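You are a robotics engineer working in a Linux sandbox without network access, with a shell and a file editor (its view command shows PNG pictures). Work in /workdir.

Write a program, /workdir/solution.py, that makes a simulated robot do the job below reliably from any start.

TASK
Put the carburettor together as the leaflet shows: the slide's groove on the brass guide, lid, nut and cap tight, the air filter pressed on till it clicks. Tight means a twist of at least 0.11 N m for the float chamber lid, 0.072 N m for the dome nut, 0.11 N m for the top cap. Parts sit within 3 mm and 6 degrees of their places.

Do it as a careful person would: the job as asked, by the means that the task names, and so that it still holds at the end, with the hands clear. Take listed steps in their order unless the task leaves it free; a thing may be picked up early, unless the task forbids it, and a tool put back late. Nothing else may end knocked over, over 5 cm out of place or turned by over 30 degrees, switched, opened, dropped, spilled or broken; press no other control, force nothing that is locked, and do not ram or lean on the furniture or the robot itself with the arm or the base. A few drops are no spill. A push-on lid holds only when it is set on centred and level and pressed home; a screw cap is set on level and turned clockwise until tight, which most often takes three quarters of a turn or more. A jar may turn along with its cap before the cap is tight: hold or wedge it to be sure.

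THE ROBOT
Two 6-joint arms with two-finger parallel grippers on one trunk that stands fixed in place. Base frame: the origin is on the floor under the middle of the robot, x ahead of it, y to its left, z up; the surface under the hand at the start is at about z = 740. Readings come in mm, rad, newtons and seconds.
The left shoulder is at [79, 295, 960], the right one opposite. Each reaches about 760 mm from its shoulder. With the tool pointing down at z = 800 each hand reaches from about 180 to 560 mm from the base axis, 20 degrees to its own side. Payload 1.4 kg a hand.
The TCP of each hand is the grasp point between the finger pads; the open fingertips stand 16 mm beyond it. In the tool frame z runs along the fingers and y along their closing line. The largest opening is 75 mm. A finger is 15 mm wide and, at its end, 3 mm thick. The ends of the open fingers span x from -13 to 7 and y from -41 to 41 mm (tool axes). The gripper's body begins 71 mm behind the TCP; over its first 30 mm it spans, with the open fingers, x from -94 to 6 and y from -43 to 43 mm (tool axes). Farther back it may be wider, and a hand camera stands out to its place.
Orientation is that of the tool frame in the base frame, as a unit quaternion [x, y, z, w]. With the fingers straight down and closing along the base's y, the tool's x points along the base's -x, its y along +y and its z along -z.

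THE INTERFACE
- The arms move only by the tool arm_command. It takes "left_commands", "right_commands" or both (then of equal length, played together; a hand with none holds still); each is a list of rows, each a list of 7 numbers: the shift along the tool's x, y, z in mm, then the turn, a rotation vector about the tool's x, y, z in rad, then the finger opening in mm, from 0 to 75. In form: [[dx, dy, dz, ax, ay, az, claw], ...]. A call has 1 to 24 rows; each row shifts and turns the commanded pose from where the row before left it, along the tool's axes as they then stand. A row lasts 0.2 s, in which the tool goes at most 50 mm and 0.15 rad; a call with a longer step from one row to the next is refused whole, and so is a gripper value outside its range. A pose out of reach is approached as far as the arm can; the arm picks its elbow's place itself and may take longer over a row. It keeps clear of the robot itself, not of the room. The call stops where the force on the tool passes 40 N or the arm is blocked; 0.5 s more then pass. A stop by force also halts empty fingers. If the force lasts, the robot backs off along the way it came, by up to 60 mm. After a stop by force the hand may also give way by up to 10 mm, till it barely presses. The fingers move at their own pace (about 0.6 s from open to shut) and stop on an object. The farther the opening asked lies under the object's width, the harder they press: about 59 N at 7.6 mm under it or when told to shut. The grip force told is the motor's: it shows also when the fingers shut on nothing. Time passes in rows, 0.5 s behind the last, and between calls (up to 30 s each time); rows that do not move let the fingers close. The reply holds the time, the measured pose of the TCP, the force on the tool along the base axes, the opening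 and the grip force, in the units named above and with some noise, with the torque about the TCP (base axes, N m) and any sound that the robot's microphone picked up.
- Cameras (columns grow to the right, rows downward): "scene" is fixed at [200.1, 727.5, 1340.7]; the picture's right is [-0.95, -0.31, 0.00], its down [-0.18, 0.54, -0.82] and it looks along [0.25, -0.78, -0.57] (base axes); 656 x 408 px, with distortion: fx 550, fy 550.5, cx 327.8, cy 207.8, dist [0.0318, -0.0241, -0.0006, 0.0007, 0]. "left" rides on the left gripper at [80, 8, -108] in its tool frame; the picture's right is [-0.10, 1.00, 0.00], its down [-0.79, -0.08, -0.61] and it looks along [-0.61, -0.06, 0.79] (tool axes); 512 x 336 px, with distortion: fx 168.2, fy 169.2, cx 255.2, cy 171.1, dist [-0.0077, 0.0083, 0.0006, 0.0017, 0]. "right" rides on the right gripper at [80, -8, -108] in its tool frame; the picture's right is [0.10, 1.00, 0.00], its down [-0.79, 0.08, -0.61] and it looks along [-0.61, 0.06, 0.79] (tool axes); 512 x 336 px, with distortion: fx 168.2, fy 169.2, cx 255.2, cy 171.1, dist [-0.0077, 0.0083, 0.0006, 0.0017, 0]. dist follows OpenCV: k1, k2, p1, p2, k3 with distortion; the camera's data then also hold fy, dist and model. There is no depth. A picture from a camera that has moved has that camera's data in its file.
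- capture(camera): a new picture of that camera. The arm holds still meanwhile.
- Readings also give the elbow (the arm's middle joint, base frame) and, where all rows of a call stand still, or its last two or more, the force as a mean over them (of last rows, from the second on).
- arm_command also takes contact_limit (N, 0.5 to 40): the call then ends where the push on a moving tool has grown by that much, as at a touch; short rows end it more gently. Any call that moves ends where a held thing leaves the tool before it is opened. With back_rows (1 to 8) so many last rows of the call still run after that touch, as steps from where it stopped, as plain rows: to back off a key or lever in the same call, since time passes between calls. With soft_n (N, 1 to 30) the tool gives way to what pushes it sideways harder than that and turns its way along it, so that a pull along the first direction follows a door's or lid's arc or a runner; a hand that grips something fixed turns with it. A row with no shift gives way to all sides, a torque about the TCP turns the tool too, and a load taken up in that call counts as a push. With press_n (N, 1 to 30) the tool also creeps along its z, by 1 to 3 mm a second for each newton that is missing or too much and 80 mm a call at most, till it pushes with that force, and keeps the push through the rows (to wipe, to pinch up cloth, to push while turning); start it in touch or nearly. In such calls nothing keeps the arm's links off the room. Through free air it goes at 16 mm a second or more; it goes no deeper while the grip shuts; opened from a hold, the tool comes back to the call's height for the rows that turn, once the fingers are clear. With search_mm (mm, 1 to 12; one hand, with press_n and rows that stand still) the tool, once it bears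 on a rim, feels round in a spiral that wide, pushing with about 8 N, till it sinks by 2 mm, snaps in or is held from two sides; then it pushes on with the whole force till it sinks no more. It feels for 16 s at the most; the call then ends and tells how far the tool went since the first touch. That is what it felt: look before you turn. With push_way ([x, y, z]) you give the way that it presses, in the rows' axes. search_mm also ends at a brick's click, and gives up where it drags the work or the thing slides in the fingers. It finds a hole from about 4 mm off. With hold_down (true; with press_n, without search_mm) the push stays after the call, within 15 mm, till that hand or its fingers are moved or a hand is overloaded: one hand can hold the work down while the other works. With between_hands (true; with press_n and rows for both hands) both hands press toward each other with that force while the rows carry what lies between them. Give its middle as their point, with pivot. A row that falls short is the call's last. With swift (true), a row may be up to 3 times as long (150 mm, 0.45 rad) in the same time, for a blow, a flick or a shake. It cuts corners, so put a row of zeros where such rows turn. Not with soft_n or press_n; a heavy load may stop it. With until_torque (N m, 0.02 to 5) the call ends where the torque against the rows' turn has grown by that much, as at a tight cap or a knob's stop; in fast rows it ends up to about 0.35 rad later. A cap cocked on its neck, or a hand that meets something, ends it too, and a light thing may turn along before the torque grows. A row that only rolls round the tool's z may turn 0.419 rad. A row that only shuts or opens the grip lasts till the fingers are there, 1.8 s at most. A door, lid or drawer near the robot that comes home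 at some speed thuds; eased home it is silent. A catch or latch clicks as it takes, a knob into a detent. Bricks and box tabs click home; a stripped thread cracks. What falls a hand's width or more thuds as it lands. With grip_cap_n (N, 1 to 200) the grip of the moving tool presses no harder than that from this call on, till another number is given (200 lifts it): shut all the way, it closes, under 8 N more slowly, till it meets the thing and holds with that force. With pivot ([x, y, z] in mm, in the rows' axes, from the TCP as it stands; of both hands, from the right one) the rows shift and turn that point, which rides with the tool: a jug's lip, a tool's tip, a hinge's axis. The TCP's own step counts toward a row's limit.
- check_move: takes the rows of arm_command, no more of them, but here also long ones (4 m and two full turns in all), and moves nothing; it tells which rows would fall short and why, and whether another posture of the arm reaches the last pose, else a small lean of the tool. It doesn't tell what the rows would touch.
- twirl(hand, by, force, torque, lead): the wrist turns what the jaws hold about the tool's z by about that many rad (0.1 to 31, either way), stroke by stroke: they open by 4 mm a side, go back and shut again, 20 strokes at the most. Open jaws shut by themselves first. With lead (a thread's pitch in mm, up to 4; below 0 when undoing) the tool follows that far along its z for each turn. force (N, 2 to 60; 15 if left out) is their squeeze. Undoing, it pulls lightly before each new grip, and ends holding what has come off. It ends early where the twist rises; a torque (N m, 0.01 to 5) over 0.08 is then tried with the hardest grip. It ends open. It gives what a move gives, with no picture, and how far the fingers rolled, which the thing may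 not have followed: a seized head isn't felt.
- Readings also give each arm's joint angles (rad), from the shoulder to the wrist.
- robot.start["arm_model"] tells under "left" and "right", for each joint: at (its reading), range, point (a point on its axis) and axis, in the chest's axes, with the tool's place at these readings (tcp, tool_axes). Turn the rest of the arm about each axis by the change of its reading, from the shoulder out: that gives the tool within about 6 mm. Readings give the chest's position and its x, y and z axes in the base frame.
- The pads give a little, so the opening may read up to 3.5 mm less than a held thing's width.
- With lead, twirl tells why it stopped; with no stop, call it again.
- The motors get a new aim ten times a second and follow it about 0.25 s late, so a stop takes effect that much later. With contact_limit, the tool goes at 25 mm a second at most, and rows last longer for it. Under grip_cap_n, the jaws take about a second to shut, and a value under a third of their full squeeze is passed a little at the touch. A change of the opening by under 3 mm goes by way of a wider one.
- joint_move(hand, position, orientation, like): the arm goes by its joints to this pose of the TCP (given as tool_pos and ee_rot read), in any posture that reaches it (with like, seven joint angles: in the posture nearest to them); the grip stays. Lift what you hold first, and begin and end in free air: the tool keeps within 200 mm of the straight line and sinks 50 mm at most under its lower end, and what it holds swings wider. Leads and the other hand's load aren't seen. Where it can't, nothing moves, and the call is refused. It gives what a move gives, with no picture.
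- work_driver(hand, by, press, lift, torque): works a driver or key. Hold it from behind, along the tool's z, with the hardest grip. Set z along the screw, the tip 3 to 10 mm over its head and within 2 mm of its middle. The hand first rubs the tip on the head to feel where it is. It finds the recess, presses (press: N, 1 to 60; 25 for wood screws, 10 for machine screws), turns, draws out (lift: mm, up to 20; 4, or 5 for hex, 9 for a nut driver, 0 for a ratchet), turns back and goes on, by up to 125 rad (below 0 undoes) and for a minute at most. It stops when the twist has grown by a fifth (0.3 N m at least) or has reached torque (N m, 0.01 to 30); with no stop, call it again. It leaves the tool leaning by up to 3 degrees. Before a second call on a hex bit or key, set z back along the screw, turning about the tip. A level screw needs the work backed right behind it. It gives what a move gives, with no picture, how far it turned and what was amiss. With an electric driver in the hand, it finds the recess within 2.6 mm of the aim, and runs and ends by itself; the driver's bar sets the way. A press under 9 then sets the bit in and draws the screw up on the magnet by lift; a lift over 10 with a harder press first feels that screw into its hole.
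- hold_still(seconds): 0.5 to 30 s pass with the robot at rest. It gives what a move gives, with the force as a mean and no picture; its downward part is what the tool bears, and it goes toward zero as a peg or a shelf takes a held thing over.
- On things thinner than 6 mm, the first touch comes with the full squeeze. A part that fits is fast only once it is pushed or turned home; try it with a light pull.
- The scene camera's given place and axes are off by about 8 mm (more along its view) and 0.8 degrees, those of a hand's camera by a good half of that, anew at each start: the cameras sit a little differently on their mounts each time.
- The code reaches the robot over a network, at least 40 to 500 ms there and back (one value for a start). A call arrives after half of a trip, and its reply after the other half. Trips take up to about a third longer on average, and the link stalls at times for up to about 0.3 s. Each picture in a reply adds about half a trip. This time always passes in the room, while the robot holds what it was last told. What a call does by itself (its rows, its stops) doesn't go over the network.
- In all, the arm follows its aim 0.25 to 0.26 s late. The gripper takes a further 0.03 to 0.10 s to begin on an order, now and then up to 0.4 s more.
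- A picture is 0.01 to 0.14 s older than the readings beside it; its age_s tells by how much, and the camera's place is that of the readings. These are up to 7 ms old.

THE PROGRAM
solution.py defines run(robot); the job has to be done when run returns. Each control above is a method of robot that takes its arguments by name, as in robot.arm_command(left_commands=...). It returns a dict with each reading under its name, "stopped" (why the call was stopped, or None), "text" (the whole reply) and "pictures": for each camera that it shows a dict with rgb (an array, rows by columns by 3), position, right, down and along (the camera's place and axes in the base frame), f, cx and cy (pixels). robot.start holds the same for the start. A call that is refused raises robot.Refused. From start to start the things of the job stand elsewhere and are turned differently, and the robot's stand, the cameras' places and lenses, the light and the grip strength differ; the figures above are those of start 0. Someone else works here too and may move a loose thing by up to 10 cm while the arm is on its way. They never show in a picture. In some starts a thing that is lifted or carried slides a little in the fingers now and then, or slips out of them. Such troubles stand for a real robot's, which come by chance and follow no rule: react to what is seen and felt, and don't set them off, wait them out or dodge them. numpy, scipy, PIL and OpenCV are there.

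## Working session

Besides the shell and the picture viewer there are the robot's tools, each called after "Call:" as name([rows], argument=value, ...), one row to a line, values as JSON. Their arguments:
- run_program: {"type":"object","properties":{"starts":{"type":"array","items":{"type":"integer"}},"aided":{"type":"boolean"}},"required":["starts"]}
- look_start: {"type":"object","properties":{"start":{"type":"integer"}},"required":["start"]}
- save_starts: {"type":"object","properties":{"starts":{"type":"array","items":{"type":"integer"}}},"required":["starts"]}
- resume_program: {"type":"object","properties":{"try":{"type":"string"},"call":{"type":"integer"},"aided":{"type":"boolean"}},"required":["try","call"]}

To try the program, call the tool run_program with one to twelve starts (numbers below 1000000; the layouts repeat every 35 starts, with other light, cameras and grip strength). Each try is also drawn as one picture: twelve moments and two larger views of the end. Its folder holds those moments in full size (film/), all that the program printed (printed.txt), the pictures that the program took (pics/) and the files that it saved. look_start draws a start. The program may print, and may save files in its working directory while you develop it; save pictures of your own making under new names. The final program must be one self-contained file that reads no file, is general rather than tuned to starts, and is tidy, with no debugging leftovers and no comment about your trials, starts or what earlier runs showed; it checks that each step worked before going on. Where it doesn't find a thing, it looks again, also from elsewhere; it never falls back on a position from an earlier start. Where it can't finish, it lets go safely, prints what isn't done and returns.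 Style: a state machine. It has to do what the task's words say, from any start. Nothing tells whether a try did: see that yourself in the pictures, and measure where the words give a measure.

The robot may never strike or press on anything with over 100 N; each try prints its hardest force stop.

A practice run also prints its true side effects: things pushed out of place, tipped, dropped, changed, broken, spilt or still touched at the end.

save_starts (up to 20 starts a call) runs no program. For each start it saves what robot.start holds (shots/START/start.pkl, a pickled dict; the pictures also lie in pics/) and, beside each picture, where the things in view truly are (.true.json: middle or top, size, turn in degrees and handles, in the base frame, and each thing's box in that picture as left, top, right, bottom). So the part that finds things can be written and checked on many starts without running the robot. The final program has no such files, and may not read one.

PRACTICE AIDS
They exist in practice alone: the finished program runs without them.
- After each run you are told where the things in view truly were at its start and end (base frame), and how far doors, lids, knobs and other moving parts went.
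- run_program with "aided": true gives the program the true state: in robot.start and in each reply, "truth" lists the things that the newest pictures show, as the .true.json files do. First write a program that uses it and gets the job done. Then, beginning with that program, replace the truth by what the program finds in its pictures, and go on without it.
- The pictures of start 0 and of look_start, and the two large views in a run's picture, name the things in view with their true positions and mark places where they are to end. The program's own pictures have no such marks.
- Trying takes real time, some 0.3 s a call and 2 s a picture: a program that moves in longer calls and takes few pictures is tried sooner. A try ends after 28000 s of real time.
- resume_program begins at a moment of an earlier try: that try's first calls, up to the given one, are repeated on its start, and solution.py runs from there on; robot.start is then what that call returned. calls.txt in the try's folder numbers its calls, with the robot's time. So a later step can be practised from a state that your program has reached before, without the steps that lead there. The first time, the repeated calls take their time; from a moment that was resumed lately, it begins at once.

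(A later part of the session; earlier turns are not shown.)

View /workdir/view/a.png

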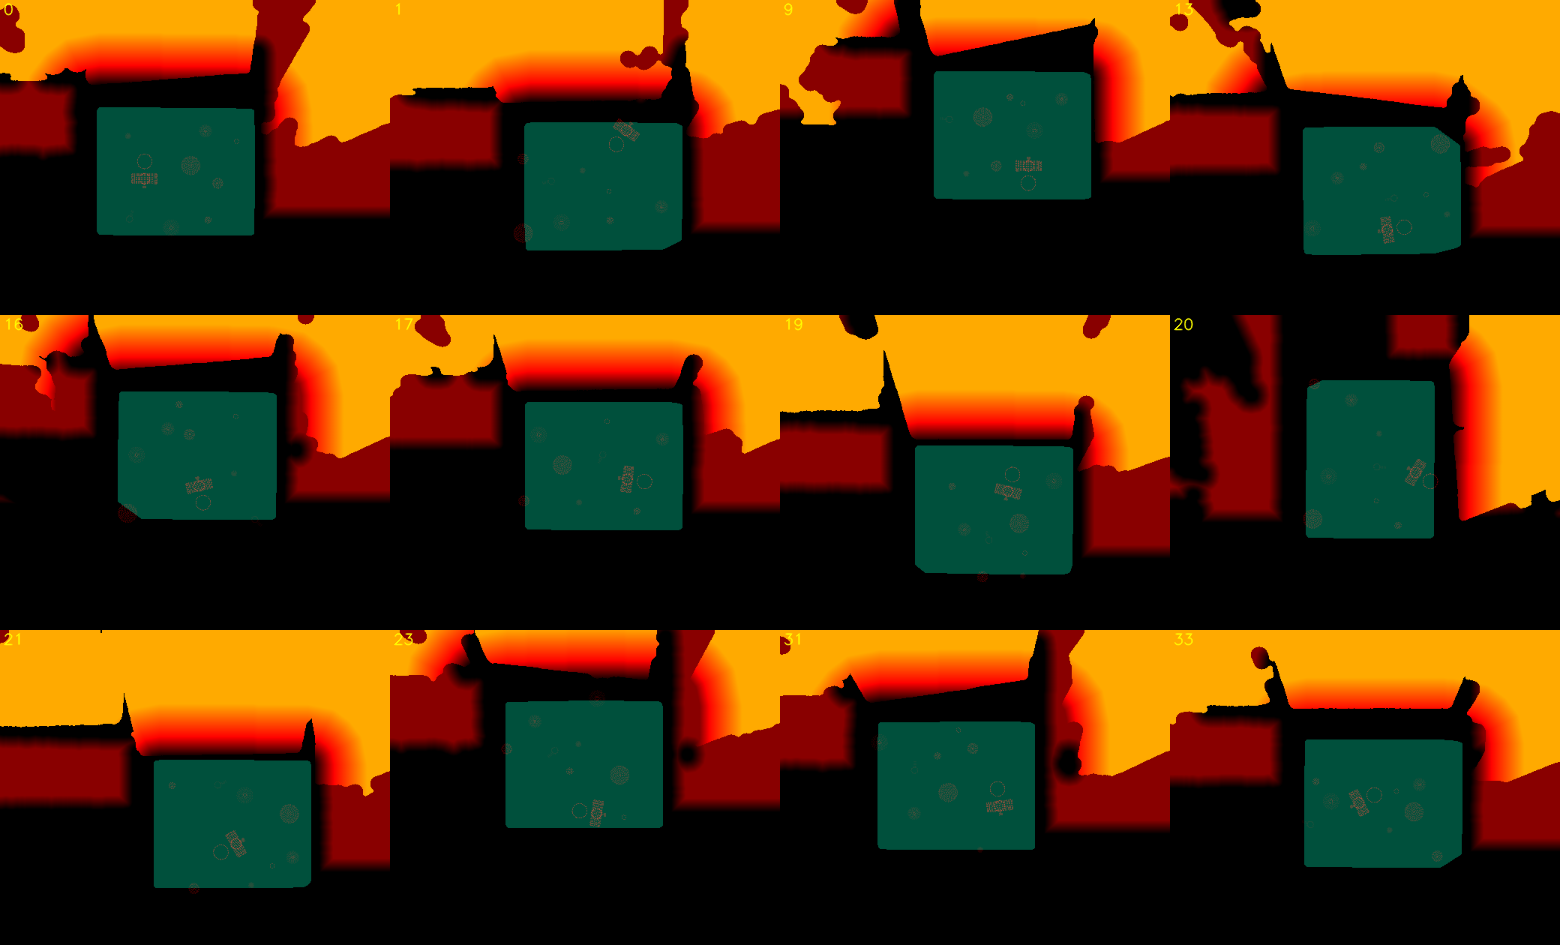

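```bash
cd /workdir/dev; wc -l src/*.py devlog.py; cat src/00_head.py src/10_arm.py
```

```text
  120 src/00_head.py
  402 src/10_arm.py
  258 src/20_view.py
  206 src/30_shape.py
  182 src/40_parts.py
  201 src/50_bench.py
  239 src/60_plan.py
   62 devlog.py
 1670 total
"""Assembles the carburettor with two soft arms that are steered by their hand cameras."""
from dataclasses import dataclass, field
from enum import Enum, auto

import cv2
import numpy as np
from scipy import sparse
from scipy.sparse.linalg import spsolve
from scipy.spatial import ConvexHull
from scipy.spatial.transform import Rotation

TABLE = 740.0                      # height of the bench top; lengths are in mm, angles in rad
UP = np.array([0.0, 0.0, 1.0])
DEG = np.pi / 180
LEVER = 200.0                      # mm that one rad counts for where shifts and turns are mixed


class Trouble(Exception):
    """A step did not work out."""


# ---------------------------------------------------------------- geometry

def turn(vector):
    return cv2.Rodrigues(np.asarray(vector, float))[0]


def turn_vector(matrix):
    return Rotation.from_matrix(matrix).as_rotvec()


def about_z(angle):
    """The rotation about the vertical by one angle, or by each of many."""
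    cosine, sine, zero = np.cos(angle), np.sin(angle), np.zeros(np.shape(angle))
    return np.moveaxis([[cosine, -sine, zero], [sine, cosine, zero], [zero, zero, zero + 1]], (0, 1), (-2, -1))


def wrap(angle, period=2 * np.pi):
    return (angle + period / 2) % period - period / 2


def unit(vectors):
    return vectors / np.maximum(np.linalg.norm(vectors, axis=-1, keepdims=True), 1e-9)


def length(vector):
    return float(np.linalg.norm(vector))


def heading(vector):
    return float(np.arctan2(vector[1], vector[0]))


def circle(radius, height, count):
    angle = np.linspace(0, 2 * np.pi, count, endpoint=False)
    return np.c_[radius * np.cos(angle), radius * np.sin(angle), np.full(count, height)]


def disc(radius):
    return cv2.getStructuringElement(cv2.MORPH_ELLIPSE, (2 * radius + 1,) * 2)


def blur(image, sigma):
    return cv2.GaussianBlur(image, (0, 0), sigma)


class Pose:
    """A place p and an orientation R, or a row of them."""

    def __init__(self, p=(0, 0, 0), R=None):
        self.p = np.array(p, float)
        self.R = np.eye(3) if R is None else np.array(R, float)

    def __matmul__(self, other):
        return Pose(self.p + (self.R @ other.p[..., None])[..., 0], self.R @ other.R)

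    def __call__(self, points):
        return np.asarray(points, float) @ np.swapaxes(self.R, -1, -2) + (self.p[:, None] if self.p.ndim > 1 else self.p)

    def __getitem__(self, index):
        return Pose(self.p[index], self.R[index])

    def inverse(self):
        return Pose(-self.R.T @ self.p, self.R.T)

    def shifted(self, shift):
        return Pose(self.p + shift, self.R)

    def raised(self, height):
        return self.shifted(np.multiply.outer(height, UP))

    def stepped(self, step):
        """This pose after a step of six numbers: a shift, and a turn times LEVER."""
        return Pose(self.p + step[:3], turn(step[3:] / LEVER) @ self.R)

    def step_to(self, other):
        return np.r_[other.p - self.p, LEVER * turn_vector(other.R @ self.R.T)]

    def turned_about(self, point, vector):
        R = turn(vector)
        return Pose(point + R @ (self.p - point), R @ self.R)

    @property
    def yaw(self):
        return heading(self.R[:, 0])

    @property
    def tilt(self):
        return float(np.arccos(np.clip(self.R[2, 2], -1, 1)))


def standing(x, y, yaw=0.0):
    return Pose([x, y, TABLE], about_z(yaw))


def tool_axes(yaw, lean=0.0):
    """Fingers down with the camera looking along yaw; a lean swings the fingertips that way."""
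    return about_z(yaw) @ turn([0, -lean, 0]) @ np.diag([-1.0, 1.0, -1.0])


# ---------------------------------------------------------------- the hand's shape

class Block:
    """A convex piece of the hand."""

    def __init__(self, corners):
        self.corners = np.array(corners, float)
        hull = ConvexHull(self.corners)
        self.planes = np.unique(hull.equations.round(6), axis=0)
        faces = []
        for face in self.corners[hull.simplices]:
            count = int(np.linalg.norm(face - np.roll(face, 1, 0), axis=1).max() / 4) + 1
            shares = [(i, j, count - i - j) for i in range(count + 1) for j in range(count + 1 - i)]
            faces.append(np.array(shares) @ face / count)
        points = np.vstack(faces)
        self.skin = np.vstack([self.corners, points[np.unique(points // 9, axis=0, return_index=True)[1]]])

    def heights(self, points):
        return points @ self.planes[:, :3].T + self.planes[:, 3]

    def hides(self, points, eye, margin):
        start, end = self.heights(points) - margin, self.heights(eye) - margin
        crossing = start / np.where(np.abs(start - end) < 1e-9, 1e-9, start - end)
        enter = np.where(start > 0, np.where(end < 0, crossing, 2), 0).max(1)
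        return enter < np.where((end > 0) & (start <= 0), crossing, 1).min(1)


def box(xs, ys, zs):
    return Block([(x, y, z) for x in xs for y in ys for z in zs])


# A finger in slices of (z, its far edge's x, its thickness), from the pad's face outward.
FINGER_SLICES = [(16, -4, 3), (3, -15, 5), (-57, -71, 26)]
FINGERS = {side: [Block([(x, side * y, z) for z, far, thick in pair for x in (7, far) for y in (0, thick)])
                  for pair in zip(FINGER_SLICES, FINGER_SLICES[1:])] for side in (-1, 1)}
PALM = [box((-94, 7), (-45, 45), (-101, -57)), box((-78, -10), (-34, 34), (-200, -101))]
CAMERA = Block([(x, y, z) for x, z in ((0, -110), (0, -150), (72, -92), (98, -108), (112, -135), (80, -155))
                for y in (-30, 30)])


def hand_blocks(opening):
    """The blocks of fingers and palm, each with its shift in the tool frame."""
    fingers = [(block, np.array([0, side * opening / 2, 0])) for side in FINGERS for block in FINGERS[side]]
    return fingers + [(block, np.zeros(3)) for block in PALM]


class Hand:
    """A hand at one place and opening."""

    def __init__(self, pose, opening):
        self.pose, self.blocks = pose, hand_blocks(opening)
        self.to_tool = pose.inverse()

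    def hides(self, points, eye, margin=1.2):
        points, eye = self.to_tool(points), self.to_tool(eye)
        return np.any([block.hides(points - at, eye - at, margin) for block, at in self.blocks], 0)


def hand_skin(opening):
    return np.vstack([block.skin + at for block, at in hand_blocks(opening) + [(CAMERA, 0)]])


# ---------------------------------------------------------------- the arms

class Link:
    """The robot's controls; keeps the newest readings and the sounds heard."""

    def __init__(self, robot):
        self.robot = robot
        self.readings = robot.start
        self.sounds = []

    def call(self, name, **arguments):
        reply = getattr(self.robot, name)(**arguments)
        if "left_tool_pos" in reply:
            self.readings = reply
        self.sounds += [str(reply[key]) for key in reply if "sound" in key or "heard" in key]
        return reply


class Arm:
    """One arm, steered joint by joint: each motor's aim leads by what friction holds back."""

    JOINTS = [0, 1, 3, 4, 5, 6]
    STIFFNESS = np.array([80.0, 80.0, 80.0, 10.0, 10.0, 10.0])            # N m per rad
    FRICTION = np.array([11.0, 29.0, 17.0, 23.0, 24.0, 15.0]) / 1000      # rad of lag, play included
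    PLAY = np.array([3.6, 2.0, 0.0, 1.5, 3.0, 0.0]) / 1000                # rad that a link lags its motor
    SCATTER = np.array([3.0, 3.5, 5.0, 3.5, 3.0, 3.5]) / 1000             # rad by which a joint misses
    BIAS_GAIN = np.array([0.15, 0.3, 0.5, 0.3, 0.15, 0.15])
    FRICTION_GAIN = np.array([0.2, 0.35, 0.15, 0.25, 0.3, 0.3])

    def __init__(self, link, side):
        self.link, self.side = link, side
        start = link.readings
        model = start["arm_model"][side]
        chest = Pose(start["chest position"], np.array(start["chest axes"]).T)
        self.zero = np.array(model["at"])[self.JOINTS]
        self.range = np.array(model["range"])[self.JOINTS]
        self.points = chest(np.array(model["point"])[self.JOINTS])
        self.axes = unit(np.array(model["axis"])[self.JOINTS] @ chest.R.T)
        axes = Rotation.from_matrix(np.array(model["tool_axes"]).T).as_matrix()
        self.tool_at_zero = chest @ Pose(model["tcp"], axes)
        self.base = self.points[0]
        self.measure_links()
        self.seen_mount = self.tool_at_zero.inverse() @ given_pose(start["pictures"][side])
        self.cast = grey_of_gripper(start["pictures"][side])
        self.errors = np.zeros(15)          # joint offsets, the camera's step off its mount, the base's shift
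        self.drift = Pose()                 # what the newest picture adds to the calibrated model
        self.aim = self.zero.copy()
        self.claw = 75.0
        self.bias = np.zeros(6)
        self.friction = self.FRICTION.copy()
        self.burden = 0.0                   # N that the hand carries

    # -- kinematics

    def measure_links(self):
        """Finds the links as complex numbers in the arm's upright plane, and which way each joint counts."""
        wrist = self.points[5] + self.axes[5] * (self.axes[5] @ (self.points[4] - self.points[5]))
        self.wrist = self.tool_at_zero.inverse()(wrist)
        flatten = about_z(heading(wrist - self.base)) @ [1, 0, 1j]
        self.links = np.diff(np.vstack([self.points[:4], wrist]), axis=0) @ flatten
        self.bends_at_zero = self.bends(self.tool_at_zero)
        self.senses = np.sign(self.bends(self.chain(self.zero + 0.05)[0]) - self.bends_at_zero)

    def bends(self, poses):
        """The angles between the links for poses of the tool, in closed form."""
        wrist = poses.p + poses.R @ self.wrist - self.base
        way = np.arctan2(wrist[..., 1], wrist[..., 0])
        R = about_z(-way) @ poses.R
        pitch = np.arctan2(R[..., 0, 2], -R[..., 2, 2])
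        shoulder, upper, fore, last = self.links
        span = np.hypot(wrist[..., 0], wrist[..., 1]) + 1j * (wrist[..., 2] + abs(last) * np.exp(1j * pitch)) - shoulder
        cosine = (abs(upper) ** 2 + abs(span) ** 2 - abs(fore) ** 2) / (2 * abs(upper) * abs(span))
        upper_pitch = np.angle(span) + np.arccos(np.clip(cosine, -1, 1))
        fore_pitch = np.angle(span - abs(upper) * np.exp(1j * upper_pitch))
        hinge = -np.cos(pitch)[..., None] * R[..., 0, :] - np.sin(pitch)[..., None] * R[..., 2, :]
        return np.stack([way, upper_pitch, fore_pitch - upper_pitch, pitch - fore_pitch,
                         np.arcsin(R[..., 1, 2]), np.arctan2(hinge[..., 1], hinge[..., 0])], -1)

    def chain(self, q):
        """The tool's pose at these joint angles, and each joint's point and axis."""
        R, p = np.eye(3), np.zeros(3)
        points, axes = np.empty((6, 3)), np.empty((6, 3))
        for j in range(6):
            points[j], axes[j] = R @ self.points[j] + p, R @ self.axes[j]
            R = R @ turn(self.axes[j] * (q[j] - self.zero[j]))
            p = points[j] - R @ self.points[j]
        return Pose(p, R) @ self.tool_at_zero, points, axes

    def jacobian(self, q, point=None):
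        tool, points, axes = self.chain(q)
        at = tool.p if point is None else point
        return tool, np.vstack([np.cross(axes, at - points).T, LEVER * axes.T])

    def postures(self, poses):
        """The readings at which the tool truly is at a pose, or at each of many."""
        poses = (self.drift.inverse() @ poses).shifted(-self.errors[12:])
        return self.zero + self.senses * (self.bends(poses) - self.bends_at_zero) - self.offsets

    @property
    def offsets(self):
        return self.errors[:6] / LEVER

    @property
    def mount(self):
        return self.seen_mount.stepped(self.errors[6:12])

    def model_tool(self, q):
        return self.chain(q + self.offsets)[0].shifted(self.errors[12:])

    def model_camera(self, q):
        return self.model_tool(q) @ self.mount

    def pose_at(self, q):
        """Where the tool truly is when the joints read q."""
        return self.drift @ self.model_tool(q)

    def solve(self, pose):
        """The exact readings for a pose."""
        q = self.postures(pose)
        if self.room(q) < 0:
            raise Trouble("a pose is out of reach")
        J = self.drift.R @ self.jacobian(q + self.offsets)[1].reshape(2, 3, 6)
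        return q + np.linalg.solve(J.reshape(6, 6), self.pose_at(q).step_to(pose))

    def room(self, q):
        """How far the joints are from their ends and the elbow from stretching out."""
        return np.minimum(np.minimum(q - self.range[:, 0], self.range[:, 1] - q).min(-1), q[..., 2] - 0.45)

    def effort(self, poses):
        """How awkward poses are for the arm; endless where it has no room left."""
        q = self.postures(poses)
        room = self.room(q)
        effort = 0.1 * q[..., 5] ** 2 + 0.3 * (q[..., 4] - np.pi / 2) ** 2 + np.maximum(1.2 - q[..., 2], 0)
        return np.where(room > 0.06, effort + 4 * np.maximum(0.2 - room, 0), np.inf)

    def lifted(self, q, angle):
        """The posture with the shoulder raised by an angle and the hand kept upright as far as it goes."""
        return np.minimum(q + angle * np.array([0, -1, 0, 1, 0, 0]), np.maximum(self.range[:, 1] - 0.05, q))

    def bulk(self, q):
        """Balls (centre and radius) that hold the forearm and the hand."""
        tool, points, _ = self.chain(q)
        hand = tool([(-44, 0, -165), (-44, 0, -85), (70, 0, -125), (-12, 0, -25)])
        return np.vstack([np.linspace(points[2], points[3], 4), hand]), np.array([50, 50, 50, 70, 60, 62, 50, 42])

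    # -- readings

    def reading(self, name):
        return self.link.readings[self.side + "_" + name]

    @property
    def motors(self):
        """The joint readings, sharpened with the finer reading of the tool's place."""
        q = np.array(self.reading("joint angles"))[self.JOINTS]
        tool, J = self.jacobian(q)
        J = J[:3]
        return q + J.T @ np.linalg.solve(J @ J.T + 1e4 * np.eye(3), self.reading("tool_pos") - tool.p)

    @property
    def q(self):
        """The joint angles behind the gears' play."""
        motors = self.motors
        return motors - self.PLAY * np.clip((self.aim - motors - self.bias) / (0.5 * self.FRICTION), -1, 1)

    @property
    def pose(self):
        return self.pose_at(self.q)

    @property
    def opening(self):
        return float(self.reading("opening"))

    # -- moving

    def rows_to(self, aims, claw):
        """Rows that take the motors' aim through the given joint angles."""
        rows, here, last = [], self.chain(self.aim)[0], self.aim
        for aim in aims:
            size = np.abs(here.step_to(self.chain(aim)[0]))
            count = int(max(length(size[:3]) / 40, length(size[3:]) / LEVER / 0.13)) + 1
            for i in range(1, count + 1):
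                there = self.chain(last + (aim - last) * i / count)[0]
                step = here.inverse() @ there
                rows.append([*step.p.tolist(), *turn_vector(step.R).tolist(), float(claw)])
                here = there
            last = aim
        return rows

    def play(self, aims, claw=None, **options):
        """Sends the aims; a call that is cut short is trouble."""
        self.claw = self.claw if claw is None else claw
        aims = [np.clip(aim, self.range[:, 0] + 0.01, self.range[:, 1] - 0.01) for aim in aims]
        rows = self.rows_to(aims, self.claw)
        self.aim = aims[-1]
        for i in range(0, len(rows), 24):
            self.heed(self.link.call("arm_command", **{self.side + "_commands": rows[i:i + 24]}, **options))

    def heed(self, reply):
        fault = reply["stopped"] or next((reply[key] for key in reply if "reach" in key), None)
        if fault:
            self.regain_aim()
            raise Trouble(f"the {self.side} arm stopped: {fault}")

    def regain_aim(self):
        """Gives the motors a known aim again, where they stand."""
        self.aim = self.motors
        tool = self.chain(self.aim)[0]
        try:
            self.link.call("joint_move", hand=self.side, position=tool.p.tolist(),
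                           orientation=Rotation.from_matrix(tool.R).as_quat().tolist(),
                           like=np.insert(self.aim, 2, 0.0).tolist())
        except self.link.robot.Refused:
            pass

    def lead(self, q, way):
        """How far the aims must lie beyond q for the joints to move that way."""
        return self.bias + way * self.friction + self.strain(q, UP * self.burden)

    def strain(self, q, force, point=None):
        """How far the aims must lie beyond q for the tool to push with a force at a point."""
        point = None if point is None else self.drift.inverse()(point) - self.errors[12:]
        return self.jacobian(q + self.offsets, point)[1][:3].T @ force / 1000 / self.STIFFNESS

    def push(self, path, forces, point):
        """Moves along a path of angles while the tool pushes with the forces at a point."""
        aims, held, way = [], self.q, np.zeros(6)
        for i, (q, force) in enumerate(zip(path, forces)):
            ahead = path[min(i + 1, len(path) - 1)] - held
            way = np.clip(0.5 * way + ahead / 0.008, -1, 1)
            aims.append(q + self.lead(q, 0.8 * way) + self.strain(q, force, point))
            held = q
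        self.play(aims + aims[-1:])

    def relax(self):
        """Puts the aims where the joints are, so that the arm pushes on nothing."""
        aim = self.q + self.lead(self.q, 0)
        self.play([(self.aim + aim) / 2, aim])

    def follow(self, path, claw=None, free=True):
        """Moves the joints along a path of angles, the aim leading each joint the way it goes.

        In free air it also learns how far the aims have to lead."""
        held = since = self.q
        aim, way, aims = self.aim, np.zeros(6), []
        for i, q in enumerate(path):
            ahead = path[min(i + 2, len(path) - 1)] - held
            new = np.where(np.abs(ahead) > 0.003, np.sign(ahead), way)
            if i == 0:
                aims.append(np.where(new != 0, held + self.lead(held, 0.8 * new), aim))
            since, way = np.where(new != way, held, since), new
            held = np.where((q - held) * way > 0, q, held)
            aim = np.where(way != 0, held + self.lead(held, way), aim)
            aims.append(aim)
        self.play(aims + aims[-1:], claw)
        if free:
            self.learn(way, (self.q - since) * way > 0.006, np.abs(held - since) > 0.006)

    def learn(self, way, slid, should_slide):
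        """Joints that slid show how far they lag behind the aim; those that stuck, how far at least."""
        surprise = self.aim - self.q - self.lead(self.q, way)
        surprise = np.where(slid | should_slide, np.clip(surprise, -0.015, 0.015), 0)
        self.bias = np.clip(self.bias + self.BIAS_GAIN * surprise, -0.03, 0.03)
        self.friction = np.clip(self.friction + self.FRICTION_GAIN * surprise * way,
                                0.4 * self.FRICTION, 2 * self.FRICTION)

    def glide(self, goal, pace=6.0, free=True):
        """Moves the tool in a straight line, by pace mm a row."""
        here = self.pose
        step = here.step_to(goal)
        count = int(max(length(step[:3]), 1.3 * length(step[3:])) / pace) + 1
        self.follow([self.solve(here.stepped(step * (i + 1) / count)) for i in range(count)], free=free)

    def edge(self, goal, point, joints):
        """Moves a point of the tool a short way toward its goal with some joints; the others stay put."""
        q = self.q
        J = self.jacobian(q + self.offsets, self.chain(q + self.offsets)[0](point))[1][:, joints]
        weights = np.array([1, 1, 1, 0.2, 0.2, 0.2])
        step = np.zeros(6)
        step[joints] = np.linalg.lstsq(J * weights[:, None], np.r_[self.miss(goal, point), 0, 0, 0], rcond=None)[0]
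        count = int(length(self.miss(goal, point)) / 2) + 1
        self.follow(list(np.linspace(q, q + step, count + 1)[1:]), free=False)

    def arc(self, centre, angle):
        """Joint angles that take the tool round an upright axis."""
        here, count = self.pose, int(abs(angle) / 0.11) + 1
        return [self.solve(here.turned_about(centre, UP * angle * (i + 1) / count)) for i in range(count)]

    def lower(self, depth):
        """Lowers the tool straight down, but not far against a hindrance; returns the depth that is missing."""
        start, asked, sunk = self.pose, 0.0, 0.0
        while sunk < depth - 0.7 and asked < sunk + 7:
            asked = max(asked, sunk) + np.clip(depth + 0.5 - max(asked, sunk), 2.5, 4)
            self.glide(start.raised(-asked), 2.5, free=False)
            sunk = start.p[2] - self.pose.p[2]
        return depth - sunk

    def miss(self, goal, point=(0, 0, 0)):
        """The shift that takes a point of the tool to where it is at goal."""
        return goal(point) - self.pose(point)

    def trim(self, goal, allowed, point=(0, 0, 0), spare=None, tries=8):
        """Nudges single joints till a point of the tool is at its goal.

        allowed: the miss that may remain along and about the base axes (mm and degrees).
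        spare: a joint that stays as it is and will take up its share of the miss later."""
        scale = np.array(allowed, float) * [1, 1, 1, DEG * LEVER, DEG * LEVER, DEG * LEVER]
        for attempt in range(tries + 1):
            q, pose = self.q, self.pose
            miss = np.r_[self.miss(goal, point), pose.step_to(goal)[3:]]
            J = self.jacobian(q + self.offsets, self.chain(q + self.offsets)[0](point))[1]
            if spare is not None:
                keep = np.eye(6) - np.outer(J[:, spare], J[:3, spare] @ np.eye(3, 6)) / length(J[:3, spare]) ** 2
                miss, J = keep @ miss, keep @ J
            miss, J = miss / scale, J / scale[:, None]
            if np.abs(miss).max() < 1 or attempt == tries:
                return np.abs(miss).max() < 1
            best = (np.inf, None)
            for choice in np.mgrid[(slice(2),) * 6].reshape(6, -1).T[1:].astype(bool):
                if spare is None or not choice[spare]:
                    A = J[:, choice]
                    step = np.zeros(6)
                    step[choice] = np.linalg.solve(A.T @ A + 20 * np.eye(choice.sum()), A.T @ miss)
                    noise = ((A * self.SCATTER[choice]) ** 2).sum()
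                    cost = ((miss - J @ step) ** 4).sum() ** 0.5 + 0.4 * noise + 0.02 * choice.sum()
                    best = min(best, (cost, step), key=lambda option: option[0])
            self.nudge(best[1])

    def nudge(self, step):
        """Turns joints by small angles; a step too small to break a joint loose starts with one back."""
        q = self.q
        small = (step != 0) & (np.abs(step) < 0.008)
        back = q + np.where(small, step, 0) + small * 0.014 * np.sign(self.jacobian(q)[1][2] + 1e-9)
        goal = q + step
        count = int(np.abs(step).max() / 0.04) + 2
        self.follow([back] * (3 * small.any()) + list(np.linspace(back, goal, count + 1)[1:]))

    def grip(self, claw, **options):
        self.play([self.aim] * 2, claw, **options)
```

```bash
cd /workdir/dev; cat src/40_parts.py src/50_bench.py
```

```text
# ---------------------------------------------------------------- the parts

# Colours as log(red / green) and log(green / blue), and how far each may stray.
GREY, BRASS, GREEN = (0.01, 0.03, 0.1, 0.12), (0.22, 0.62, 0.2, 0.22), (-0.6, 0.43, 0.4, 0.3)
WIRE, MAT = (0.095, 0.09, 0.07, 0.06), (0.26, 0.16, 0.07, 0.06)


class Mark:
    """A round patch of one colour on a part; the colour is not expected around it."""

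    def __init__(self, colour, height, radius, x=0.0, around=0.6):
        inside = np.vstack([[0, 0, height], circle(0.7 * radius, height, 6)])
        self.colour, self.around = colour, around
        self.points = np.vstack([inside, circle(radius + 4, height, 8)]) + [x, 0, 0]


@dataclass(eq=False)
class Part:
    """What a part looks like, how it is held and where it goes; places are in the body's frame."""
    name: str
    shape: Shape
    marks: list
    width: float                 # between the fingers
    grip: float                  # height of the pads over its foot
    force: float                 # of the grip, N
    seat: Pose = field(default_factory=Pose)     # of its foot when it is home
    mouth: float = 0.0           # height at which its foot meets the bore, stud or thread
    depth: float = 0.0           # how far the hand takes it past the mouth
    thread: float = 0.0          # rad from the first bite to its seat
    keyed: bool = False          # whether its turn matters

    def at_height(self, height):
        return Pose([self.seat.p[0], 0, height])


ALONG_X, ALONG_Y = turn([0, np.pi / 2, 0]), turn([-np.pi / 2, 0, 0])

# The body's origin is under the tower; x points to the brass screw and the guide, -y out of the intake.
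CHAMBER, TUBE_HEIGHT, TUBE_END = -46.0, 33.7, 34.0
DOME = [(6.3 * np.cos(a), 9.7 + 6.3 * np.sin(a)) for a in np.linspace(0, np.pi / 2, 7)]

BODY = Part("body", Shape([
    Solid([(19.3, 0), (19.7, 50)], [(19.7, 50), (15.3, 50), (19.3, 0)], Pose([CHAMBER, 0, 0])),
    Solid([(16, 0), (16, 5), (13.6, 14), (13.6, 76)], [(13.6, 76), (8.8, 76), (16, 0)]),
    Solid([(11.4, -TUBE_END), (12.4, -33), (12.4, -27), (13.2, -27), (13.2, 25.5), (14.1, 25.5), (14.1, 32),
           (12.1, TUBE_END)],
          [(8.7, -TUBE_END), (11.4, -TUBE_END), (13.2, -27), (14.1, 25.5), (9, TUBE_END), (12.1, TUBE_END)],
          Pose([0, 0, TUBE_HEIGHT], ALONG_Y)),
    Solid([(2, 12), (2, 20), (4.3, 20), (4.3, 24.4)], [(4.3, 24.4)], Pose([0, 0, 28.8], ALONG_X))]),
    [Mark(GREY, 75, 13.6, around=0.4), Mark(GREY, 49, 19.7, CHAMBER), Mark(GREY, 40, 13.6, around=0)],
    width=27.2, grip=64, force=55, keyed=True)
FLOAT = Part("float", Shape([
    Solid([(11, 0), (13.7, 2.8), (13.7, 22.6), (11, 26), (1, 26), (1, 36)], [(13.7, 2.8), (13.7, 22.6), (11, 26)])]),
    [Mark(BRASS, 22, 13.7)], width=27.4, grip=18, force=25, seat=Pose([CHAMBER, 0, 12]), mouth=50, depth=8)
LID = Part("lid", Shape([
    Solid([(15, 0), (15, 5.2), (20.8, 5.2), (20.8, 13.6), (9, 13.6), (9, 14.8), (3.8, 14.8), (3.8, 34)],
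          [(20.8, 5.2), (20.8, 13.6), (3.8, 34)])]),
    [Mark(GREY, 13, 20.8), Mark(BRASS, 28, 3, around=0.3)],
    width=41.6, grip=12, force=45, seat=Pose([CHAMBER, 0, 45]), mouth=50, depth=2, thread=1130 * DEG)
UNION = Part("union", Shape([
    Solid([(8.8, 0), (8.8, 9.9), (8.1, 10.8)], [(8.8, 0), (8.8, 9.9), (3.9, 10.8)]),
    Solid([(2.7, -23), (2.7, -8)], [(2.7, -23)], Pose([0, 0, 5.8], ALONG_X))]),
    [Mark(GREEN, 8, 8.8), Mark(GREEN, 6, 2.5, -17, around=0.3)],
    width=17.6, grip=8.5, force=25, seat=Pose([CHAMBER, 0, 61]), mouth=79, depth=16, keyed=True)
NUT = Part("nut", Shape([Solid([(7.4, 0), (7.4, 9)] + DOME, [(7.4, 0)])]), [Mark(BRASS, 8, 7)],
           width=14.5, grip=8, force=45, seat=Pose([CHAMBER, 0, 74]), mouth=79, depth=1, thread=1300 * DEG)
SLIDE = Part("slide", Shape([Solid([(8.5, 0), (8.5, 30), (2.9, 30), (2.9, 33)], [(8.5, 0), (8.5, 30)])]),
             [Mark(GREY, 30, 8.5, around=0.8)],
             width=17, grip=26, force=25, seat=Pose([0, 0, 24]), mouth=76, depth=15, keyed=True)
SPRING = Part("spring", Shape([Solid([(6, 0), (6, 30)], [(5.5, 0), (5.5, 30)])]),
              [Mark(WIRE, 22, 5.5), Mark(WIRE, 8, 5.5)],
              width=12, grip=25, force=12, seat=Pose([0, 0, 54]), mouth=76, depth=13)
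CAP = Part("cap", Shape([
    Solid([(16.6, 0), (16.6, 9.6), (13.2, 14), (9.2, 18), (3.5, 20), (3.5, 25), (2.2, 25), (2.2, 29)],
          [(16.6, 0), (16.6, 9.6)])]),
    [Mark(GREY, 9, 16.6), Mark(BRASS, 24, 2.5, around=0.3)],
    width=33.2, grip=8, force=45, seat=Pose([0, 0, 70]), mouth=76, depth=3, thread=1070 * DEG)
FILTER = Part("filter", Shape([
    Solid([(17, 0), (17, 9.6), (24.6, 9.6), (24.6, 10.8), (23.7, 10.8), (23.7, 25), (24.6, 25), (24.6, 26),
           (12, 27.3), (0, 28)], [(24.6, 9.6), (24.6, 25.5)])]),
    [Mark(GREY, 26, 24.6, around=0.8)],
    width=48, grip=18, force=50, seat=Pose([0, -27, TUBE_HEIGHT], ALONG_Y.T))

STEPS = [FLOAT, LID, UNION, NUT, SLIDE, SPRING, CAP, FILTER]           # in the leaflet's order
BY_LOOKS = [BODY, FILTER, UNION, LID, CAP, FLOAT, NUT, SLIDE, SPRING]  # the easiest to tell first
LOPSIDED = (BODY, UNION)                                               # their outlines show their turn


# ---------------------------------------------------------------- finding parts

def colour_scores(views, masks, marks, places):
    """How well the marks' colours show with the part at each of the places."""
    score = 0
    for mark in marks:
        points, sums, counts = places(mark.points), 0, 0
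        for view, free in zip(views, masks):
            pixels = view.project(points)
            nearness = (200 / np.linalg.norm(places.p - view.pose.p, axis=1))[:, None] ** 2
            weight = view.sample(free, pixels) * nearness
            sums, counts = sums + view.likeness(mark.colour, pixels) * weight, counts + weight
        inside, around = (sums[:, part].sum(1) / (counts[:, part].sum(1) + 0.5) for part in (slice(7), slice(7, 15)))
        score = score + np.maximum(inside - mark.around * around, 0) / len(marks)
    return score


def turned_places(centres, yaws):
    """Upright poses at each centre with each yaw."""
    return Pose(np.repeat(centres, len(yaws), 0), about_z(np.tile(yaws, len(centres))))


def peaks(scores, keys, apart, count=10):
    """The indices of the best scores whose keys lie apart."""
    scores, found = scores.copy(), []
    while len(found) < count and scores.max(initial=0) > 0.08:
        found.append(scores.argmax())
        scores[np.linalg.norm(keys - keys[found[-1]], axis=1) < apart] = 0
    return found


def settle(views, part, shape, place, reach, screens):
    """Moves a standing part onto its edges; returns the place and the share of edges that fit."""
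    place = best_of(views, shape, place, shifted_by(place, level_shifts(reach, 1.2)), screens)
    if part not in LOPSIDED:
        return refine(views, shape, place, LEVEL, screens=screens)
    place = best_of(views, shape, place, turned_by(place, np.arange(-12, 13) * DEG), screens)
    place = best_of(views, shape, place, shifted_by(place, level_shifts(2.4, 0.8)), screens)
    return refine(views, shape, place, LEVEL_TURNED, screens=screens)


def find(views, part, shape, centres, known):
    """The likeliest place of a standing part among the centres, and how sure that is."""
    masks = [view.free_of(known) for view in views]
    places = turned_places(centres, [0.0])
    scores = colour_scores(views, masks, part.marks[:1] if part in LOPSIDED else part.marks, places)
    places = places[peaks(scores, centres, 14)]
    if part in LOPSIDED and len(places.p):
        places = turned_places(places.p, np.arange(0, 360, 8) * DEG)
        scores = colour_scores(views, masks, part.marks, places)
        places = places[peaks(scores, np.c_[places.p, 30 * places.R[:, 0]], 14)]
    best = (None, 0.0)
    for place in places:
        near = nearest_views(views, place.p + UP * shape.height / 2)
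        place, share = settle(near, part, shape, place, 3 + shape.radius / 8, known)
        sure = share * colour_scores(views, masks, part.marks, place[None])[0]
        best = max(best, (place, sure), key=lambda found: found[1])
        if DEBUG: DEBUG.append((part.name, place, share, sure)) #dev
    return best


def nearest_views(views, point, count=5):
    return sorted((view for view in views if view.shows(point[None])[0]),
                  key=lambda view: length(view.pose.p - point))[:count]


def groove_scores(view, place, screens=()):
    """How much a view speaks for each turn of the slide, in steps of 2 degrees from its present one."""
    free = view.free_of(screens)

    def ring(radius, height):
        pixels = view.project(place(circle(radius, height, 180)))
        tones = np.stack([view.sample(image, pixels) for image in (view.light, view.red, view.yellow)], 1)
        seen = view.sample(free, pixels)
        return [(np.roll(tones, shift, 0), np.roll(seen, shift) > 0.9) for shift in (0, 14, -14)]

    (middle, a), (before, b), (after, c) = ring(7.2, 30)
    notch = np.minimum(before - middle, after - middle)[:, 0] + 3 * np.minimum(middle - before, middle - after)[:, 1]
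    score = np.tanh(notch / 0.4) * (a & b & c)
    facing = circle(1, 0, 180) @ unit(place.inverse()(view.pose.p) * [1, 1, 0])
    for height in (6, 12, 18, 24):
        (middle, a), (before, b), (after, c) = ring(7.8, height)
        bar = np.minimum(before - middle, after - middle)[:, 0]
        score += 0.4 * np.tanh(bar / 0.4) * (a & b & c) * np.clip(2.5 * (facing - 0.4), 0, 1)
    return np.maximum(score, -0.2) * (200 / length(view.pose.p - place.p)) ** 2


def groove_turn(scores):
    """The turn that the scores speak for, and by how much it beats any other."""
    scores = sum(np.roll(scores, shift) for shift in range(-3, 4)) / 7
    best = scores.argmax()
    return wrap(best * 2 * DEG), scores[best] - np.roll(scores, -best)[15:-15].max()


# ---------------------------------------------------------------- what the robot knows of the bench

class Plan:
    """A plan view of the bench in cells; rows run along x and columns along y."""

    CORNER, CELL, SHAPE = np.array([40, -520]), 2, (420, 520)

    @classmethod
    def cells(cls, points):
        cells = np.clip(((points[..., :2] - cls.CORNER) / cls.CELL + 0.5).astype(int), 0, np.array(cls.SHAPE) - 1)
        return cells[..., 0], cells[..., 1]

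    @classmethod
    def inside(cls, mask):
        """How far each cell lies inside a mask, in mm."""
        return cls.CELL * cv2.distanceTransform(np.uint8(mask), cv2.DIST_L2, 5)

    @classmethod
    def patches(cls, mask, least):
        """The outlines of those patches of a mask that cover more than least mm2."""
        mask = cv2.morphologyEx(np.uint8(mask), cv2.MORPH_OPEN, disc(3))
        outlines = cv2.findContours(mask, cv2.RETR_EXTERNAL, cv2.CHAIN_APPROX_SIMPLE)[0]
        return [outline for outline in outlines if cv2.contourArea(outline) * cls.CELL ** 2 > least]

    @classmethod
    def filled(cls, outline):
        return cv2.fillPoly(np.zeros(cls.SHAPE, np.uint8), [outline], 1) > 0


def map_ground(views):
    """The mat's mask, and the heights of what is not bench: the leaflet leans back, the rest is low."""
    total, weight = np.zeros(Plan.SHAPE + (4,)), np.full(Plan.SHAPE + (1,), 1e-12)
    for view in views:
        layers = np.dstack([view.red, view.yellow, view.light, view.bench, view.free_of([])]).astype(np.float32)
        flat, depth = view.from_above(layers, Plan.CORNER, Plan.SHAPE, cell=Plan.CELL)
        worth = ((flat[..., 4] > 0.99) & (depth < 600))[..., None] / depth[..., None] ** 2
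        total, weight = total + flat[..., :4] * worth, weight + worth
    red, yellow, light, bench = np.moveaxis(total / weight, 2, 0)
    patches = Plan.patches((bench > 0.6) & (red - yellow > 0.035), 20000)
    if not patches:
        raise Trouble("the mat is not in sight")
    mat = Plan.filled(cv2.convexHull(max(patches, key=cv2.contourArea)))
    other = cv2.morphologyEx(np.uint8((bench < 0.5) & ~mat), cv2.MORPH_OPEN, disc(14))
    other[:np.flatnonzero(mat.any(1))[0] + 15] = 0
    heights = np.clip(1.5 * Plan.inside(other) - 20, 0, 55)
    white = (np.hypot(red, yellow) < 0.15) & (light > np.median(light[mat]) + 0.45)
    off_mat = Plan.inside(~mat)
    for outline in Plan.patches(cv2.morphologyEx(np.uint8(white), cv2.MORPH_CLOSE, disc(10)) & other, 10000):
        leaflet = Plan.filled(outline)
        heights = np.maximum(heights, leaflet * np.minimum(1.9 * (off_mat - off_mat[leaflet].min() + 4), 270))
    return mat, np.float32(TABLE + heights)


class Relief:
    """How high things stand, widened by three margins."""

    MARGINS = TIGHT, FAIR, WIDE = 4, 8, 16

    def __init__(self, ground, things):
        self.heights = ground.copy()
        for shape, place in things:
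            points = place(shape.skin)
            np.maximum.at(self.heights, Plan.cells(points), points[:, 2])
        self.widened = {margin: cv2.dilate(self.heights, disc(margin // Plan.CELL)) for margin in self.MARGINS}

    def gap(self, points, margin):
        """How far a set of points, or each of many sets, stays above everything."""
        return (points[..., 2] - self.widened[margin][Plan.cells(points)]).min(-1)

    def hover(self, points):
        """By how much points must rise before they may swing about."""
        return 12 - self.gap(points, self.WIDE)


@dataclass
class Load:
    """A part in a hand; hold is its pose in the tool frame."""
    part: Part
    arm: Arm
    hold: Pose

    @property
    def pose(self):
        return self.arm.pose @ self.hold


NEAREST = 125.0     # least x of a hand: the robot's stand lies behind it


def gap_between(arm, q, other, other_q):
    (centres, radii), (other_centres, other_radii) = arm.bulk(q), other.bulk(other_q)
    return (np.linalg.norm(centres[:, None] - other_centres, axis=2) - radii[:, None] - other_radii).min()


class Bench:
    """The arms, the map and the places of the parts; moves the arms without touching anything."""

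    def __init__(self, robot):
        self.link = Link(robot)
        self.arms = [Arm(self.link, side) for side in ("left", "right")]
        self.map = BenchMap()
        self.mat = None
        self.ground = np.full(Plan.SHAPE, TABLE, np.float32)
        self.places = {}                # of the parts that stand on the bench
        self.fitted = []
        self.assembly = BODY.shape
        self.load = None

    def other(self, arm):
        return self.arms[arm is self.arms[0]]

    def shape(self, part):
        return self.assembly if part is BODY else part.shape

    def handle(self, part):
        """The width and the height at which a part is gripped."""
        if part is BODY and CAP in self.fitted:
            return CAP.width, CAP.seat.p[2] + CAP.grip
        return part.width, part.grip

    def set_fitted(self, parts):
        self.fitted = parts
        self.assembly = Shape(BODY.shape.solids
                              + [solid.moved(part.seat) for part in parts for solid in part.shape.solids])

    def things(self, but=None):
        return [(self.shape(part), place) for part, place in self.places.items() if part is not but]

    def screens(self, but=None):
        """What may hide a part from a camera."""
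        held = [(self.shape(self.load.part), self.load.pose)] if self.load and self.load.part is not but else []
        return self.things(but) + held

    def relief(self, but=None):
        return Relief(self.ground, self.things(but))

    # -- looking

    def capture(self, arm):
        return View(self.link.call("capture", camera=arm.side)["pictures"][arm.side], arm)

    def look(self, arm):
        """Takes a picture and corrects the arm's pose by the map."""
        view = self.capture(arm)
        if self.map.locate(view, (8, 4)):
            arm.drift = view.pose @ arm.model_camera(view.q).inverse()
            self.map.add(view)
        else: note('   not located') #dev
        return view

    # -- moving

    def skin(self, arm, claw):
        """The hand and its load in the tool frame."""
        if self.load and self.load.arm is arm:
            return np.vstack([hand_skin(arm.opening), self.load.hold(self.shape(self.load.part).skin[::3])])
        return hand_skin(max(arm.opening, claw or 0))

    def rise(self, arm, least=0.0):
        """Lifts the hand straight up till it may swing about, or as far as the arm reaches."""
        pose = arm.pose
        heights = np.arange(max(least, self.relief().hover(pose(self.skin(arm, None)))), 3, -3.0)
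        heights = [height for height in heights if arm.room(arm.postures(pose.raised(height))) > 0.03]
        if heights:
            arm.glide(pose.raised(heights[0]), 7)

    def travel(self, arm, goal, claw=None, relief=None):
        """Swings the arm to a pose of the tool, arching over whatever is in the way."""
        arm.drift = Pose()
        relief, skin, other = relief or self.relief(), self.skin(arm, claw), self.other(arm)
        other_q = other.q

        def room(q):
            points = arm.pose_at(q)(skin)
            return min(relief.gap(points, Relief.FAIR) - 6, points[:, 0].min() - NEAREST,
                       gap_between(arm, q, other, other_q) - 10)

        start, end = arm.q, arm.solve(goal)
        needed = min(room(start) - 1, room(end) - 1, 0)
        middle = arm.solve(Pose([340, 0.55 * arm.base[1], 880], tool_axes(0)))
        for by_way_of in ([], [middle]):
            for lift in (0, 0.03, 0.06, 0.1, 0.15, 0.22, 0.3):
                stops = [start] + [arm.lifted(q, lift) for q in [start, *by_way_of, end]] + [end]
                if all(room(q) >= needed for q in along(stops, 0.025)):
                    return arm.follow(along(stops, 0.09), claw)
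        raise Trouble(f"the {arm.side} arm finds no free way")

    def park(self, arm, relief=None):
        goal = Pose([230, np.sign(arm.base[1]) * 300, 980], tool_axes(0))
        if length(arm.pose.step_to(goal)) > 40:
            self.travel(arm, goal, relief=relief)


def along(stops, pace):
    """Joint angles along a broken line, about pace apart, closer at its ends."""
    marks = np.r_[0, np.cumsum(np.abs(np.diff(stops, axis=0)).sum(1) + 1e-6)]
    share = np.linspace(0, 1, int(marks[-1] / pace) + 4)[1:]
    share = 0.6 * share + 0.4 * share * share * (3 - 2 * share)
    return list(np.stack([np.interp(share * marks[-1], marks, joint) for joint in np.transpose(stops)], 1))
```

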